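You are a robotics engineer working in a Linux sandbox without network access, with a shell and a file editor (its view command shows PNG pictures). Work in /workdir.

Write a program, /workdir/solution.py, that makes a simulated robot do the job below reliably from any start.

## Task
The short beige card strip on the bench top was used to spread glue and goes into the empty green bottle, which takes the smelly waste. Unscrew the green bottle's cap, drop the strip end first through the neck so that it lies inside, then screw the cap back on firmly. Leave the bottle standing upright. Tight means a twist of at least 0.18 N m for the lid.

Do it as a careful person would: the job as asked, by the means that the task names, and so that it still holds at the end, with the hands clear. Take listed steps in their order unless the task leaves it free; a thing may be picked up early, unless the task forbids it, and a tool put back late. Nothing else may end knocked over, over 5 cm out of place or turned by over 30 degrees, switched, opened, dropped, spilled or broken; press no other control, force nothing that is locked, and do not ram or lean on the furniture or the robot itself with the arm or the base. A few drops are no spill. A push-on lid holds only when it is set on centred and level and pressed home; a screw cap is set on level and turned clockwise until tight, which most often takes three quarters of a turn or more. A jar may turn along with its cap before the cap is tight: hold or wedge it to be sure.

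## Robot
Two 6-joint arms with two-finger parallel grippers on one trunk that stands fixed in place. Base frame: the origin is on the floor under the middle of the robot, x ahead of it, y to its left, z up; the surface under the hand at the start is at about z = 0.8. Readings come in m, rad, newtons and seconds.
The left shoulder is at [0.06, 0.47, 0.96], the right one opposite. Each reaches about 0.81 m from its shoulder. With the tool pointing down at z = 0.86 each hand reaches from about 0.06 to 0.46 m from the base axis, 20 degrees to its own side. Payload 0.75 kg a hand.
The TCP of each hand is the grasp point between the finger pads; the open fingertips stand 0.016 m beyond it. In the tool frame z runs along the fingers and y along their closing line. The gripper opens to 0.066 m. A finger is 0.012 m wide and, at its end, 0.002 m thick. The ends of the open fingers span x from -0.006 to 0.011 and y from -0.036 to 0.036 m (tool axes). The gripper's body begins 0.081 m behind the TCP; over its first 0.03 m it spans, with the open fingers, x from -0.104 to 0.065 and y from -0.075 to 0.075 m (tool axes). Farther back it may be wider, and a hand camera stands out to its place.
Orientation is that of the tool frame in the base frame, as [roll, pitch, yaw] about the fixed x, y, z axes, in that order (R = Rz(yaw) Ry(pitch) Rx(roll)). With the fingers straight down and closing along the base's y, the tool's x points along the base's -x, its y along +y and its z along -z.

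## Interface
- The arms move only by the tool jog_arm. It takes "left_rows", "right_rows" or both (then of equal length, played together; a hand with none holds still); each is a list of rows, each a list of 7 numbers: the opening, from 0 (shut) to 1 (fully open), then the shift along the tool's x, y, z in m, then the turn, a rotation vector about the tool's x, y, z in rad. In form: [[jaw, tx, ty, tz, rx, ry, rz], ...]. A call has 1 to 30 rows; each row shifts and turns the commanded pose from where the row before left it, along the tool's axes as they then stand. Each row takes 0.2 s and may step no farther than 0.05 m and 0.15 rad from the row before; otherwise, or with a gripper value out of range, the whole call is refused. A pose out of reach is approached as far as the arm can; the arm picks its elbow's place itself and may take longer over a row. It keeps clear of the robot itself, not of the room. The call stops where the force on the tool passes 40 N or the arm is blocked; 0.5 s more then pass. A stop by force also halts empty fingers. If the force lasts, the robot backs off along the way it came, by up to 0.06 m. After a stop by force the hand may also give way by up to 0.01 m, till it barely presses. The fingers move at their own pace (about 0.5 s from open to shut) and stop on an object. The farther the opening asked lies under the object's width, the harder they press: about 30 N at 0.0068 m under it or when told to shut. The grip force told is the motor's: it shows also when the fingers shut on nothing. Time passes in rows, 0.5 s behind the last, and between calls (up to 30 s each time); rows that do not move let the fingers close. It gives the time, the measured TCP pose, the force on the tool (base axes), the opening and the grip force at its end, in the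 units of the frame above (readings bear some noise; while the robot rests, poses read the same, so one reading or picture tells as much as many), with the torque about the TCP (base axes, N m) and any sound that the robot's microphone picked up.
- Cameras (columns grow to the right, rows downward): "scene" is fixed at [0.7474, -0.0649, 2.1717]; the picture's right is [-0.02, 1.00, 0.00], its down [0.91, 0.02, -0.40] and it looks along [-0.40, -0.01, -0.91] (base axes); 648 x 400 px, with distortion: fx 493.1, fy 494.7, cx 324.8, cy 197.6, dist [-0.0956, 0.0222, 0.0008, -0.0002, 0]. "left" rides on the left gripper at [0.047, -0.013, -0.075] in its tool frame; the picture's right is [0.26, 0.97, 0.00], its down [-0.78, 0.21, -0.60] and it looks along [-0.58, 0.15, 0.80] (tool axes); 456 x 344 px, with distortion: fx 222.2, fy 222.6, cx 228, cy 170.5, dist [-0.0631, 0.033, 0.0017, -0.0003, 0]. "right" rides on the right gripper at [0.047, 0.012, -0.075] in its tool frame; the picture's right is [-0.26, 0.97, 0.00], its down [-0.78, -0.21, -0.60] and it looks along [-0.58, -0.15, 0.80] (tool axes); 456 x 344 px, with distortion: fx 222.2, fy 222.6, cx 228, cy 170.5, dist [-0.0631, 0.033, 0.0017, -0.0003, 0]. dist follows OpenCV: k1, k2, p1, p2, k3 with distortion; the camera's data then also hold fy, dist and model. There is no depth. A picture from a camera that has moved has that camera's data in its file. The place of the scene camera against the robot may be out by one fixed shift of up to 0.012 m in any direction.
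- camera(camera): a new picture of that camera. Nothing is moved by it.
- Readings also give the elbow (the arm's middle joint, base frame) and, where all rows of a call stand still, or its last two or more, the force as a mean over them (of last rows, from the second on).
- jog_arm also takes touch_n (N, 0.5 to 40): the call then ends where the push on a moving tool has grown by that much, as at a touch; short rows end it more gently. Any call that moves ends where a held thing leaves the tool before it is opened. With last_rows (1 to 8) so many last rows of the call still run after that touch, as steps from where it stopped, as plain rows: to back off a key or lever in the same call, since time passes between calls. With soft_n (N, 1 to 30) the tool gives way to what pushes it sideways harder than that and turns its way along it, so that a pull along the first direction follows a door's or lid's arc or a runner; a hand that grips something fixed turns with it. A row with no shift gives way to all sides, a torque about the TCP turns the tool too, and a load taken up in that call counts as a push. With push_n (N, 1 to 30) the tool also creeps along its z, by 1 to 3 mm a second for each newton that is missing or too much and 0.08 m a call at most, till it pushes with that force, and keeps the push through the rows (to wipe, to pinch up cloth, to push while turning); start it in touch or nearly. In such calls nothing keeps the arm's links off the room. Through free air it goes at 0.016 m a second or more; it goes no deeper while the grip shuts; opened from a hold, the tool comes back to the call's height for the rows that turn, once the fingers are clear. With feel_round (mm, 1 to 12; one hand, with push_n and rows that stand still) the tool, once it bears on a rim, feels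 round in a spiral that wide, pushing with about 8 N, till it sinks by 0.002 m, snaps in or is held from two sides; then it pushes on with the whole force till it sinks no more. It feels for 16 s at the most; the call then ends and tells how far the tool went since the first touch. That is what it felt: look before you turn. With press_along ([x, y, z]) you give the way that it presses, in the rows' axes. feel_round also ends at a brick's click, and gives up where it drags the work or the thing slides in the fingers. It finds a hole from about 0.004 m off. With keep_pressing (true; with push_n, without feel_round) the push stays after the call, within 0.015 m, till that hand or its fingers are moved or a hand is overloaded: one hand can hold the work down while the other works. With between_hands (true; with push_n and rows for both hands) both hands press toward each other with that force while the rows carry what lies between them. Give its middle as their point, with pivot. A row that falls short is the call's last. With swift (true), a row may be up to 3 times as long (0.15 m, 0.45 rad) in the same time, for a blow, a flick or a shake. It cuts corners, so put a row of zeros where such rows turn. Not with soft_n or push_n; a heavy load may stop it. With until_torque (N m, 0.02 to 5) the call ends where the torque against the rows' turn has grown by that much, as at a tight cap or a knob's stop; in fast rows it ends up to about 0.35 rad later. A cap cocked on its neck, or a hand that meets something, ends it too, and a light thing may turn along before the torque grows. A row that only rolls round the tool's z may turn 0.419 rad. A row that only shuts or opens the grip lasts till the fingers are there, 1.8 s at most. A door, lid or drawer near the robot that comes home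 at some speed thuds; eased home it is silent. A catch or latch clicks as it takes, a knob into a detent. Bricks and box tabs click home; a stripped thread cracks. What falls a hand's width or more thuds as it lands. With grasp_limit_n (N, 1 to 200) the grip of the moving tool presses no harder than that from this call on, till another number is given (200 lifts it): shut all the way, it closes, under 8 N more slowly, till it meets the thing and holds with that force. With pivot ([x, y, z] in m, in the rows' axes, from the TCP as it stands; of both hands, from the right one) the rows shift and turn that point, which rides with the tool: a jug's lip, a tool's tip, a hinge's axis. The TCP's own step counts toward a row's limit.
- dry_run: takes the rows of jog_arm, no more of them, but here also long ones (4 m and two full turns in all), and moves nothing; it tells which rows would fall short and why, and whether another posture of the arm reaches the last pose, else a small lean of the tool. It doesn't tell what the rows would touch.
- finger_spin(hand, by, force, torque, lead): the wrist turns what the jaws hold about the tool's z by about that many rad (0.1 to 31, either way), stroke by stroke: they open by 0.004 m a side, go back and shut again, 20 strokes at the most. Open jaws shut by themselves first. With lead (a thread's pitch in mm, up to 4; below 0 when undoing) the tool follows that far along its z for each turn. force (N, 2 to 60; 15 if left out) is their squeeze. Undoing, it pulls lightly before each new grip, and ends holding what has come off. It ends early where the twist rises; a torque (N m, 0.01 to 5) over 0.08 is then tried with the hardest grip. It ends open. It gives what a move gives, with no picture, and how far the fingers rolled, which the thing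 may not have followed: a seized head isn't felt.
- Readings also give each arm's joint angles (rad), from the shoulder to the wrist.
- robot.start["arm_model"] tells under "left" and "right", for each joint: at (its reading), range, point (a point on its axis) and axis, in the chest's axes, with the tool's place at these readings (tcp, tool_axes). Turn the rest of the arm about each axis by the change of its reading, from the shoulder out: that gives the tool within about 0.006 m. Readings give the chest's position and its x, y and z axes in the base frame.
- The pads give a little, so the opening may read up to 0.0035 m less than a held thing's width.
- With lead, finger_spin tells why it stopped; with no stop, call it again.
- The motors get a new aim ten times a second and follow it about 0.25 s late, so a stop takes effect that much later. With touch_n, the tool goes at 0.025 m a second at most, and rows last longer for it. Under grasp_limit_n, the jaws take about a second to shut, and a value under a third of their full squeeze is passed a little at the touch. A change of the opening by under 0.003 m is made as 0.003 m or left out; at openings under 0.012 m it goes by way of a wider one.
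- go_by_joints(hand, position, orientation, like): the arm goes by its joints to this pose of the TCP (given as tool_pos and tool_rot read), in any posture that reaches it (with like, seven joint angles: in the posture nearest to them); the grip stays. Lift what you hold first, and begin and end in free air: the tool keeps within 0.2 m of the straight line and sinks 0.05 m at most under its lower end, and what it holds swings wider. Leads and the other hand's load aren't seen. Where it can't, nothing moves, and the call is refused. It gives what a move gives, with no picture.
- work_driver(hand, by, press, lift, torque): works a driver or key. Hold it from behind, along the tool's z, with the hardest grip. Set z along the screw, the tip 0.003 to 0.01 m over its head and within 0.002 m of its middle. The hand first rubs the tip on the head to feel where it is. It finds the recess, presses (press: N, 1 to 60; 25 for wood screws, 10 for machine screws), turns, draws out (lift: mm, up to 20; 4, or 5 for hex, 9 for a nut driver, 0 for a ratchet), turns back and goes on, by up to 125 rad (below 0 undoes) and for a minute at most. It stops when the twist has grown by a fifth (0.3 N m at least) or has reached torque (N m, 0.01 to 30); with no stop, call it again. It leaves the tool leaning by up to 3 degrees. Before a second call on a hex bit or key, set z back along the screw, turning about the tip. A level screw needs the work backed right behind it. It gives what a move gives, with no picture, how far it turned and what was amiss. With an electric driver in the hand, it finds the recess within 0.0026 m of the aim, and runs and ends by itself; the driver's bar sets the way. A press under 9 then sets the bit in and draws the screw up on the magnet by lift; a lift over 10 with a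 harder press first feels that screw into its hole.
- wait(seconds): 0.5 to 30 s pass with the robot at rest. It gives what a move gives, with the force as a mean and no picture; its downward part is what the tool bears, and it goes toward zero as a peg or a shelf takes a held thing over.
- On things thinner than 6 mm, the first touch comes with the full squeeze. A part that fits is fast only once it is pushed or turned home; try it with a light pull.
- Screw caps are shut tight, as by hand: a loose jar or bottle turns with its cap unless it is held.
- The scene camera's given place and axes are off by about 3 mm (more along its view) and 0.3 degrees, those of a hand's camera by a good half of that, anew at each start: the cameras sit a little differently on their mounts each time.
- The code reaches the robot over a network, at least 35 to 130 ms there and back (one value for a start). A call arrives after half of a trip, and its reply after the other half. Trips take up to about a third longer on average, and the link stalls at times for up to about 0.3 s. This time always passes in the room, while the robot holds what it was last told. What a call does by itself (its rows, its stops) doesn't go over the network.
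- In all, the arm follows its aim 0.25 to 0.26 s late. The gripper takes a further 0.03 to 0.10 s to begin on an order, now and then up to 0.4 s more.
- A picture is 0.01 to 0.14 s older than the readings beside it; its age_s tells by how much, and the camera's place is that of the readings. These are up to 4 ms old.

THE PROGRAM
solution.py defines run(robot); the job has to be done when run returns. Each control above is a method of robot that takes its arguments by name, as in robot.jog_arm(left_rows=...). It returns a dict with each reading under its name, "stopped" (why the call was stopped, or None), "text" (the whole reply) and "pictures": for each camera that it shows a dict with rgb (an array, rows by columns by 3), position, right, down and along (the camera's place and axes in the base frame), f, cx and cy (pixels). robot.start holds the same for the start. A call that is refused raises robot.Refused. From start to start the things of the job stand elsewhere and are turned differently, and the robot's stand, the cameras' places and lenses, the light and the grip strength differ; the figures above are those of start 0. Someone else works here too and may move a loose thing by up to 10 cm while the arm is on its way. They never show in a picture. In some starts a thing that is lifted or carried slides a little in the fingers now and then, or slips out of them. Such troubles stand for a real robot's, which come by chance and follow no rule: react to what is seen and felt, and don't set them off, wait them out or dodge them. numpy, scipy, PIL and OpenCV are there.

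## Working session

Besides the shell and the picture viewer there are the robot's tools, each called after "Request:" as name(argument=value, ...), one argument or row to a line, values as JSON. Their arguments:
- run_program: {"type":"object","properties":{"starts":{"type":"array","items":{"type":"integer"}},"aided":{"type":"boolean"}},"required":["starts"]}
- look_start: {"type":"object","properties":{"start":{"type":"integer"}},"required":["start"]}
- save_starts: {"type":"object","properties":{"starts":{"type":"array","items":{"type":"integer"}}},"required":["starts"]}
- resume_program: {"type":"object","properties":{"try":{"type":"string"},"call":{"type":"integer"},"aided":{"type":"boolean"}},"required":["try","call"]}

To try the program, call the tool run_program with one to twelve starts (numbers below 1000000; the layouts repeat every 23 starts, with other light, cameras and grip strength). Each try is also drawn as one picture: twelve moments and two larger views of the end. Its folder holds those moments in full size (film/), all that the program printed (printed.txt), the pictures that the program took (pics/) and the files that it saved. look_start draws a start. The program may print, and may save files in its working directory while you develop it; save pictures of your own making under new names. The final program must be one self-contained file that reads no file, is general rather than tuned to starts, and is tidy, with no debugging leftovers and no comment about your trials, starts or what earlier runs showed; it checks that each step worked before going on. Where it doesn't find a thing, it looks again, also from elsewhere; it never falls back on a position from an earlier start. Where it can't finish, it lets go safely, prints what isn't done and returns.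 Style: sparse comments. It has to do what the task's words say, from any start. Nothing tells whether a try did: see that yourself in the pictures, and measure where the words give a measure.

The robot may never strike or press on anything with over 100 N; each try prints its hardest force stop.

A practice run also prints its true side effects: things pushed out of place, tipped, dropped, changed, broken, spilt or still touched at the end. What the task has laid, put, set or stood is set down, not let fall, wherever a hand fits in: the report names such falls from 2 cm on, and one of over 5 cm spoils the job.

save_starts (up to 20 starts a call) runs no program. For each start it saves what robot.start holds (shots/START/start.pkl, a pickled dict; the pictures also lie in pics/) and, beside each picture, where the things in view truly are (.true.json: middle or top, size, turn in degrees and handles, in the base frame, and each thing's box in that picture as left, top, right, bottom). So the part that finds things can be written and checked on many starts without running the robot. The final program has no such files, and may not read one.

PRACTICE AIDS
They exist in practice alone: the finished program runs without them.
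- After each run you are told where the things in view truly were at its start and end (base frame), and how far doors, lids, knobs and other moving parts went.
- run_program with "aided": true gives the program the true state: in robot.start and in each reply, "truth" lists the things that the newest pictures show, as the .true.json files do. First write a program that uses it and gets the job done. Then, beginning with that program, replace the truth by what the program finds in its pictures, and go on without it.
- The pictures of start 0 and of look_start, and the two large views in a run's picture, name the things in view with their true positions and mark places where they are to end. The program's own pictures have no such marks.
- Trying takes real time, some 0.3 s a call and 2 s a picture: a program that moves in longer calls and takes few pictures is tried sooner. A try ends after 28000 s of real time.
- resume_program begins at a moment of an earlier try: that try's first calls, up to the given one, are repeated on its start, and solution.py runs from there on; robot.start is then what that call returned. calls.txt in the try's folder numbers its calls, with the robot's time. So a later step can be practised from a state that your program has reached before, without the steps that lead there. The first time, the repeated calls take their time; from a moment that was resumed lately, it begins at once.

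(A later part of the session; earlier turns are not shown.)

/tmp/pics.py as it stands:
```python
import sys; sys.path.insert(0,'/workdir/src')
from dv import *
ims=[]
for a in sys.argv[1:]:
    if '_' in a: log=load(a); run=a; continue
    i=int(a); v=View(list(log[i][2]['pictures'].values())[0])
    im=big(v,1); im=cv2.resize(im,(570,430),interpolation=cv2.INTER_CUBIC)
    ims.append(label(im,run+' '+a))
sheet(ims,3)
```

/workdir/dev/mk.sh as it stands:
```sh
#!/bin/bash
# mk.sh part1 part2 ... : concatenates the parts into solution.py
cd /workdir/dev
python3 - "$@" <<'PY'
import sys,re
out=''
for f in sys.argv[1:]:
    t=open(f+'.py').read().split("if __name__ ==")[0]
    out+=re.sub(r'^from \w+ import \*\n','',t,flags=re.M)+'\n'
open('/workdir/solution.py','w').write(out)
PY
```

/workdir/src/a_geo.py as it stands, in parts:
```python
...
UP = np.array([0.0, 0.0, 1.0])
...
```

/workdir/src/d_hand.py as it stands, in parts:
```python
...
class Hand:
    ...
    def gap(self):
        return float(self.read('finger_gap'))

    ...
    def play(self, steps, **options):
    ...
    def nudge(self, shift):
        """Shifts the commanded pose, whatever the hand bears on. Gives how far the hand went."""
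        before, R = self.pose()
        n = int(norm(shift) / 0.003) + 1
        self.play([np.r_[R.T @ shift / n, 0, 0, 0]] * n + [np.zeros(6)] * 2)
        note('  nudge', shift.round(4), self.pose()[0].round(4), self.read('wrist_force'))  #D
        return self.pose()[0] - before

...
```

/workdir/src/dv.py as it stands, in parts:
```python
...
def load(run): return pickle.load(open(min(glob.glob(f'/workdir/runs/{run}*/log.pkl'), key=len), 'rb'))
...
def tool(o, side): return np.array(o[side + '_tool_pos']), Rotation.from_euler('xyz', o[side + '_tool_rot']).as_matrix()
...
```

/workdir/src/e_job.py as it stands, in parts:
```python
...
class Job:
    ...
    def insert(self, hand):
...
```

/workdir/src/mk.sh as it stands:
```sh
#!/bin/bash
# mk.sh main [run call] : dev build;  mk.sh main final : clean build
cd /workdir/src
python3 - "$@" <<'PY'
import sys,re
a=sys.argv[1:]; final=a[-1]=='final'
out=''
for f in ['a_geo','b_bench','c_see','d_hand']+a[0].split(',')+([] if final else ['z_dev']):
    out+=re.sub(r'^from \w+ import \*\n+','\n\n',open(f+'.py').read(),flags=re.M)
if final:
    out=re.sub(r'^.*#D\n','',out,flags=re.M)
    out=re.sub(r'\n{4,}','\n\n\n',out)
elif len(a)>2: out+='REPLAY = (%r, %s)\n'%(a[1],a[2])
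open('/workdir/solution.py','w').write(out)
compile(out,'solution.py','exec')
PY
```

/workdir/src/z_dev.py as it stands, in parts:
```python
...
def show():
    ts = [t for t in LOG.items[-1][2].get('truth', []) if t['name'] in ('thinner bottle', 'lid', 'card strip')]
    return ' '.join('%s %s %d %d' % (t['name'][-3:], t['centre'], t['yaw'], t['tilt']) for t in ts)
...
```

View /tmp/m.png

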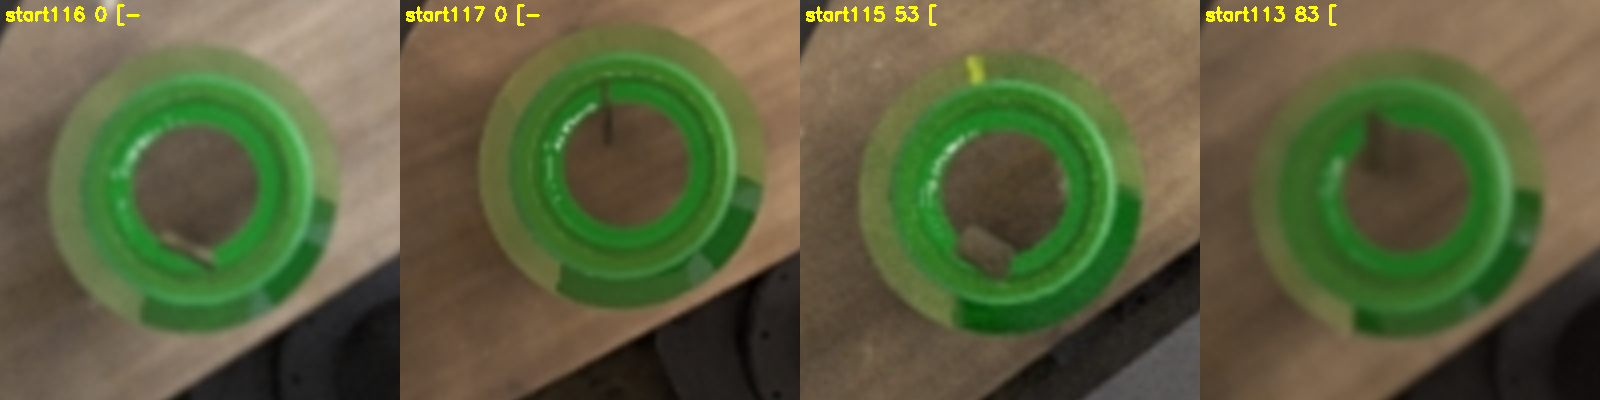

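```bash
cd /workdir; for s in 112 116; do echo == $s; grep -a -B16 -A1 "^Setback.*held thing" runs/040_start$s/out.txt | grep -av "level innov\|  room\|^scene\|=====" | sed 's/np.float64//g; s/array//g; s/  */ /g; s/lid .*//' | cut -c1-150; done; for s in 106 113; do echo == $s; grep -a -B5 "^Setback.*slipped" runs/040_start$s/out.txt | sed 's/np.float64//g; s/array//g; s/  */ /g; s/lid .*//' | cut -c1-150; done
```

```text
== 112
 r t180 [0.3321 0.1129 1.0601] err [ 0.2 -1.6 0.6] [-0.2 0.2 0.1] F [ -4.9 -20.5 -3. ] gap 0.0174 q [ 1.3 0.5 1.2 -1. 0.8 -2.4]
 #94 pic right tle [0.359, 0.115, 0.901] -141 0 rip [0.356, 0.12, 1.046] -44 89 
bottle [0.3667 0.1193 0.8 ] 0.3 [0.3539 0.121 0.7987] [0.3542 0.1199 1.0017] [ 0.3 0.1 -0. ] [0.71 0.71] 65
MOUTH [-1.2 -3.5 1.2]
 r t181 [0.3338 0.1149 1.0464] err [1.1 0.4 1.6] [ 0.2 -0.2 -0.2] F [-0.7 1.6 6. ] gap 0.0174 q [ 1.3 0.5 1.2 -1.1 0.7 -2.4]
 r t183 [0.3324 0.114 1.0444] err [-0.3 -0.5 -0.4] [0. 0.2 0.2] F [ 5.2 23.8 -0.7] gap 0.0174 q [ 1.3 0.5 1.2 -1.1 0.7 -2.4]
 r t184 [0.3335 0.1138 1.0381] err [ 0.8 -0.8 2.3] [ 0.2 -0.1 -0.1] F [0. 1.6 7.1] gap 0.0174 q [ 1.3 0.6 1.2 -1.1 0.7 -2.3]
CORNER (0.004, -0.004) [ 2.9 -1.6 0.1] tle [0.359, 0.115, 0.901] -141 0 rip [0.358, 0.12, 1.024] -44 89 
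 r t186 [0.3274 0.1179 1.0352] err [-0. -1.2 0.4] [-0.1 0.1 -0.1] F [ -3.6 -20.4 -1. ] gap 0.0174 q [ 1.3 0.6 1.2 -1.1 0.7 -2.4]
CORNER (0.011, -0.005) [10.2 -4.7 -1. ] tle [0.358, 0.116, 0.902] -141 1 rip [0.352, 0.125, 1.021] -44 89 
 #99 pic right tle [0.358, 0.116, 0.902] -141 1 rip [0.352, 0.125, 1.021] -44 89 
held strip [ 1.2 -0.3 -3.6] [1.1 1.9 0. ] 0.91 0.91 13
TIP moved [ 0.5 0.3 -0.3]
SOUND heard: thud
STOP stopped in row 4 (right hand): the held thing left the tool; the commanded pose is now the measured one
 r t188 [0.3334 0.1158 1.0309] err [ 0.3 2.3 -2.5] [-0.2 0. 0.1] F [-0.1 -5.4 -1.7] gap 0.0 q [ 1.3 0.5 1.3 -1. 0.6 -2.3]
Setback in drop_strip: stopped in row 4 (right hand): the held thing left the tool; the commanded pose is now the measured one
== 116
bottle [0.3851 0.1372 0.8 ] 0.51 [0.3641 0.1248 0.8018] [0.3636 0.1252 1.0048] [-0.1 -0.1 0. ] [0.29 0.91] 129
 r t263 [0.3411 0.1241 1.0623] err [-0.9 -1.4 -1.4] [-0.1 0.1 -0.1] F [ -5.1 -25.5 -7. ] gap 0.0175 q [ 1.3 0.7 0.9 -0.9 1. -2.7]
 #137 pic right tle [0.357, 0.12, 0.901] -163 0 rip [0.351, 0.124, 1.044] 136 89 
bottle [0.3717 0.1234 0.8 ] 0.29 [0.3662 0.1266 0.7986] [0.3659 0.1257 1.0016] [ 0.3 -0.1 0. ] [0.71 0.69] 54
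MOUTH [-1.4 -3.2 1.9]
 r t264 [0.3435 0.1266 1.0505] err [0.4 0.8 1.5] [ 0.2 0.1 -0.2] F [0.9 5.6 7.2] gap 0.0175 q [ 1.3 0.7 0.9 -0.9 1. -2.6]
 r t266 [0.3423 0.1259 1.0404] err [-0.8 0.1 0.3] [-0.1 0. 0.2] F [ 4.2 18.6 0. ] gap 0.0175 q [ 1.3 0.7 1. -0.9 1. -2.6]
CORNER (0.004, -0.004) [ 4.7 -3.7 -0.5] tle [0.357, 0.12, 0.901] -163 0 rip [0.352, 0.125, 1.022] 137 89 
 r t268 [0.3391 0.1305 1.0384] err [ 1.3 0.1 -0.6] [-0.2 -0.4 0.2] F [ -4.2 -25.9 -3.4] gap 0.0175 q [ 1.3 0.7 0.9 -0.9 1. -2.6]
CORNER (0.011, -0.005) [ 9.8 -5.5 1. ] tle [0.356, 0.122, 0.902] -163 1 rip [0.349, 0.13, 1.021] 137 89 
 #141 pic right tle [0.356, 0.122, 0.902] -163 1 rip [0.349, 0.13, 1.021] 137 89 
held strip [-2.1 0.6 0.4] [ 0.1 1.2 -0. ] 1.0 1.0 20
TIP moved [ 0.1 0.2 -0.1]
SOUND heard: thud
STOP stopped in row 4 (right hand): the held thing left the tool; the commanded pose is now the measured one
 r t271 [0.3444 0.1243 1.0393] err [-0.3 0.1 0.6] [ 0.2 0.3 -0.3] F [0.9 2.4 1.4] gap 0.0 q [ 1.3 0.6 1. -0.7 0.8 -2.6]
Setback in drop_strip: stopped in row 4 (right hand): the held thing left the tool; the commanded pose is now the measured one
== 106
 nudge [0. 0. 0.0066] [ 0.4861 -0.0689 0.8194] [ 7.3 12.3 5.9]
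 r grip 0 0.0175 7.6 [ 0.4855 -0.0685 0.8195]
 r t171 [ 0.4837 -0.07 0.8384] err [-1.8 -1.5 -1. ] [-0.4 0.3 0.1] F [-0.1 -1.6 -6.9] gap 0.0175 q [ 1. 1. 0.9 -0.6 1.4 1.8]
STOP stopped in row 8 (right hand): the held thing left the tool; the commanded pose is now the measured one
 r t173 [ 0.4848 -0.0703 0.9223] err [ 1.1 -0.3 3.9] [ 0.3 -0.2 0.1] F [-3. -5.9 -1.1] gap 0.0 q [ 1. 0.9 0.8 -0.6 1.5 1.7]
Setback in drop_strip: the strip slipped out of the fingers
== 113
 nudge [0. 0. 0.0078] [0.3925 0.0667 0.8181] [-4.2 -4.7 5.8]
 r grip 0 0.0175 7.0 [0.392 0.0667 0.8181]
 r t199 [0.3917 0.0651 0.8345] err [-0.3 -1.6 -3.6] [-0.5 -0.2 0.2] F [-2.9 -2.6 -8.2] gap 0.0175 q [ 0.8 0.9 1. 0.7 0.9 -1.2]
STOP stopped in row 6 (right hand): the held thing left the tool; the commanded pose is now the measured one
 r t201 [0.3916 0.0658 0.8946] err [ -0.1 0.7 -19.9] [ 0.1 0.1 -0.1] F [-11.7 -12.9 -2.2] gap 0.0 q [ 0.8 0.9 0.9 0.7 1.1 -1.1]
Setback in drop_strip: the strip slipped out of the fingers
```

```bash
cd /workdir; cat > /tmp/t36.py <<'EOF'
import sys; sys.path.insert(0,'/workdir/src')
from dv import *
run,a,b=sys.argv[1],int(sys.argv[2]),int(sys.argv[3])
log=load(run)
for i in range(a,b):
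    n,k,o=log[i]; rows=k.get('left_rows') or k.get('right_rows') or []
    s='left' if 'left_rows' in k else 'right'
    print(i,n[:3],len(rows),o.get('time'),[(t['name'][-3:],t['centre'],t['yaw'],t['tilt']) for t in o.get('truth',[]) if t['name'] in('card strip','thinner bottle')], o.get(s+'_finger_gap'),o.get(s+'_gripper_force'),o.get('heard'))
EOF
python3 /tmp/t36.py 040_start112 92 106; python3 /tmp/t36.py 040_start116 137 148; python3 /tmp/pics.py 040_start112 94 99 040_start116 137 141 040_start111 94 96
```

```text
92 cam 0 None [('tle', [0.359, 0.115, 0.901], -141.0, 0), ('rip', [0.309, 0.067, 1.042], -44.0, 89)] None None None
93 jog 5 180.1 [('tle', [0.359, 0.115, 0.901], -141.0, 0), ('rip', [0.356, 0.12, 1.046], -44.0, 89)] 0.0174 6.2 None
94 cam 0 None [('tle', [0.359, 0.115, 0.901], -141.0, 0), ('rip', [0.356, 0.12, 1.046], -44.0, 89)] None None None
95 jog 3 181.4 [('tle', [0.359, 0.115, 0.901], -141.0, 0), ('rip', [0.358, 0.121, 1.033], -44.0, 89)] 0.0174 6.7 None
96 jog 3 182.6 [('tle', [0.359, 0.115, 0.901], -141.0, 0), ('rip', [0.356, 0.121, 1.031], -44.0, 89)] 0.0174 6.3 None
97 jog 5 184.1 [('tle', [0.359, 0.115, 0.901], -141.0, 0), ('rip', [0.358, 0.12, 1.024], -44.0, 89)] 0.0174 5.9 None
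98 jog 5 185.7 [('tle', [0.358, 0.116, 0.902], -141.0, 1), ('rip', [0.352, 0.125, 1.021], -44.0, 89)] 0.0174 6.3 None
99 cam 0 None [('tle', [0.358, 0.116, 0.902], -141.0, 1), ('rip', [0.352, 0.125, 1.021], -44.0, 89)] None None None
100 jog 5 188.5 [('tle', [0.359, 0.115, 0.901], -141.0, 0), ('rip', [0.387, 0.167, 0.801], 166.0, 0)] 0.0 16.9 thud
101 jog 4 190.3 [('tle', [0.359, 0.115, 0.901], -141.0, 0), ('rip', [0.387, 0.167, 0.801], 166.0, 0)] 0.0659 0.1 None
102 jog 8 192.4 [('tle', [0.359, 0.115, 0.901], -141.0, 0), ('rip', [0.387, 0.167, 0.801], 166.0, 0)] 0.0659 0.1 None
103 jog 30 199.1 [('tle', [0.359, 0.115, 0.901], -141.0, 0), ('rip', [0.387, 0.167, 0.801], 166.0, 0)] 0.0659 0.1 None
104 jog 14 202.5 [('tle', [0.359, 0.115, 0.901], -141.0, 0), ('rip', [0.387, 0.167, 0.801], 166.0, 0)] 0.0659 0.1 None
105 cam 0 None [('tle', [0.359, 0.115, 0.901], -141.0, 0), ('rip', [0.387, 0.167, 0.801], 166.0, 0)] None None None
137 cam 0 None [('tle', [0.357, 0.12, 0.901], -163.0, 0), ('rip', [0.351, 0.124, 1.044], 136.0, 89)] None None None
138 jog 3 264.3 [('tle', [0.357, 0.12, 0.901], -163.0, 0), ('rip', [0.353, 0.126, 1.033], 137.0, 89)] 0.0175 7.5 None
139 jog 6 266.1 [('tle', [0.357, 0.12, 0.901], -163.0, 0), ('rip', [0.352, 0.125, 1.022], 137.0, 89)] 0.0175 7.5 None
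140 jog 5 267.6 [('tle', [0.356, 0.122, 0.902], -163.0, 1), ('rip', [0.349, 0.13, 1.021], 137.0, 89)] 0.0175 7.7 None
141 cam 0 None [('tle', [0.356, 0.122, 0.902], -163.0, 1), ('rip', [0.349, 0.13, 1.021], 137.0, 89)] None None None
142 jog 5 270.6 [('tle', [0.357, 0.12, 0.901], -163.0, 0), ('rip', [0.381, 0.181, 0.801], -29.0, 180)] 0.0 25.7 thud
143 jog 4 272.4 [('tle', [0.357, 0.12, 0.901], -163.0, 0), ('rip', [0.381, 0.181, 0.801], -29.0, 180)] 0.0661 0.0 None
144 jog 8 274.6 [('tle', [0.357, 0.12, 0.901], -163.0, 0), ('rip', [0.381, 0.181, 0.801], -29.0, 180)] 0.0661 0.0 None
145 jog 30 281.2 [('tle', [0.357, 0.12, 0.901], -163.0, 0), ('rip', [0.381, 0.181, 0.801], -29.0, 180)] 0.0661 0.1 None
146 jog 14 284.6 [('tle', [0.357, 0.12, 0.901], -163.0, 0), ('rip', [0.381, 0.181, 0.801], -29.0, 180)] 0.0661 0.1 None
147 cam 0 None [('tle', [0.357, 0.12, 0.901], -163.0, 0), ('rip', [0.381, 0.181, 0.801], -29.0, 180)] None None NoneTraceback (most recent call last):
  File "/tmp/pics.py", line 6, in <module>
    i=int(a); v=View(list(log[i][2]['pictures'].values())[0])
                     ~~~~~~~~~~~~~~~~~~~~~~~~~~~~~~~~~~~~^^^
IndexError: list index out of range
```

```bash
cd /workdir/src; python3 - <<'EOF'
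import sys; sys.path.insert(0,'/workdir/src')
from dv import *
for run in ('039_start104','040_start106','040_start113','039_start110','036_start24'):
    log=load(run)
    for i,(n,k,o) in enumerate(log):
        if o.get('stopped') and 'left the tool' in o['stopped']:
            s='left' if 'left_rows' in k else 'right'
            T=lambda j:[(t['centre'],t['yaw'],t['tilt']) for t in log[j][2].get('truth',[]) if t['name']=='card strip']
            p,R=tool(o,s); print(run,i,o['time'],'before',T(i-2),T(i-1),log[i-1][2].get('time'),'after',T(i),'hand',p,'z',R[:,2].round(2))
EOF
cat > x7.py <<'EOF'
def run(robot):
    job = Job(robot); hand = job.right; hand.opening = 0.0
    job.robot.readings = pickle.load(open('/workdir/runs/040_start112/log.pkl', 'rb'))[98][2]
    hand.play([np.zeros(6)] * 15); print('still', hand.gap(), show())
    print(hand.nudge(0.03 * UP), hand.gap(), show())
    for k in range(6):
        hand.nudge(np.array([0.02, 0, 0]) * (-1) ** k); print(hand.gap(), show())
EOF
./mk.sh e_job,x7
```

```text
039_start104 89 171.9 before [([0.345, -0.037, 0.801], 88.0, 0)] [([0.346, -0.037, 0.82], 88.0, 0)] 169.2 after [([0.359, -0.065, 0.801], 96.0, 0)] hand [ 0.3471 -0.056   0.9188] z [-0.01  0.5  -0.86]
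040_start106 92 173.3 before [([0.493, -0.073, 0.801], -32.0, 1)] [([0.491, -0.075, 0.82], -32.0, 1)] 170.8 after [([0.479, -0.075, 0.801], -61.0, 0)] hand [ 0.4768 -0.0697  0.9176] z [ 0.48 -0.34 -0.81]
040_start106 121 225.8 before [([0.48, -0.073, 0.801], -57.0, 0)] [([0.48, -0.073, 0.801], -55.0, 0)] 224.3 after [([0.479, -0.074, 0.801], -47.0, 0)] hand [ 0.4664 -0.0635  0.8234] z [ 0.28 -0.23 -0.93]
040_start113 104 200.9 before [([0.389, 0.091, 0.802], 108.0, 2)] [([0.388, 0.09, 0.817], 108.0, 2)] 198.8 after [([0.391, 0.083, 0.801], 112.0, 0)] hand [0.3968 0.0742 0.9029] z [-0.18  0.63 -0.76]
039_start110 102 195.9 before [([0.495, -0.035, 0.827], -153.0, 1)] [([0.495, -0.036, 0.907], -153.0, 0)] 192.3 after [([0.443, -0.092, 0.801], -146.0, 0)] hand [ 0.4229 -0.1094  1.1949] z [ 0.67  0.46 -0.58]
036_start24 125 228.7 before [([0.508, 0.034, 0.902], 160.0, 0)] [([0.378, 0.181, 1.263], 162.0, 30)] 226.2 after [([0.321, 0.179, 0.801], 174.0, 0)] hand [0.3416 0.1698 1.2783] z [ 0.74 -0.48 -0.47]
```

Request:
resume_program(
  try="040_start112",
  call=99,
  aided=true,
)

```text
start 112: the program ran to its end; ended at 207 s after 8 calls; force stops 0; side effects: shank strip is still touched; picture: runs/041_start112/film.png
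truly, at the start (base frame, m): thinner bottle middle [0.471, 0.146, 0.901], turned -148.0 degrees; card strip middle [0.502, -0.016, 0.801], turned -27.0 degrees; lid middle [0.471, 0.146, 0.998], turned -148.0 degrees; lasting margin middle [0.571, -0.348, 0.9], its own corners [[0.64, -0.32, 0.887], [0.522, -0.319, 0.914], [0.522, -0.372, 0.914], [0.64, -0.387, 0.887]], 44% lying open
truly, at the end (base frame, m): thinner bottle middle [0.359, 0.115, 0.901], turned -141.0 degrees; card strip middle [0.351, 0.132, 1.046], turned -45.0 degrees; lid middle [0.365, 0.336, 0.808], turned 48.0 degrees; bench stove knob middle [0.55, 0.358, 0.858], turned to 0.0 degrees (shut 0.0, open 150.0); shoe on its last middle [0.64, -0.051, 0.853], turned -180.0 degrees; bound insole middle [0.65, 0.101, 0.807], turned 2.0 degrees; bound insole middle [0.65, 0.101, 0.802], turned 0.0 degrees; lasting margin middle [0.571, -0.202, 0.901], its own corners [[0.64, -0.163, 0.887], [0.522, -0.178, 0.915], [0.522, -0.231, 0.916], [0.64, -0.23, 0.887]], 49% lying open
truly, parts that move: bench stove knob turns from 0 (shut) to 150 (open) degrees: 0 at the start, 0 to 0 on the way, 0 at the end
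```

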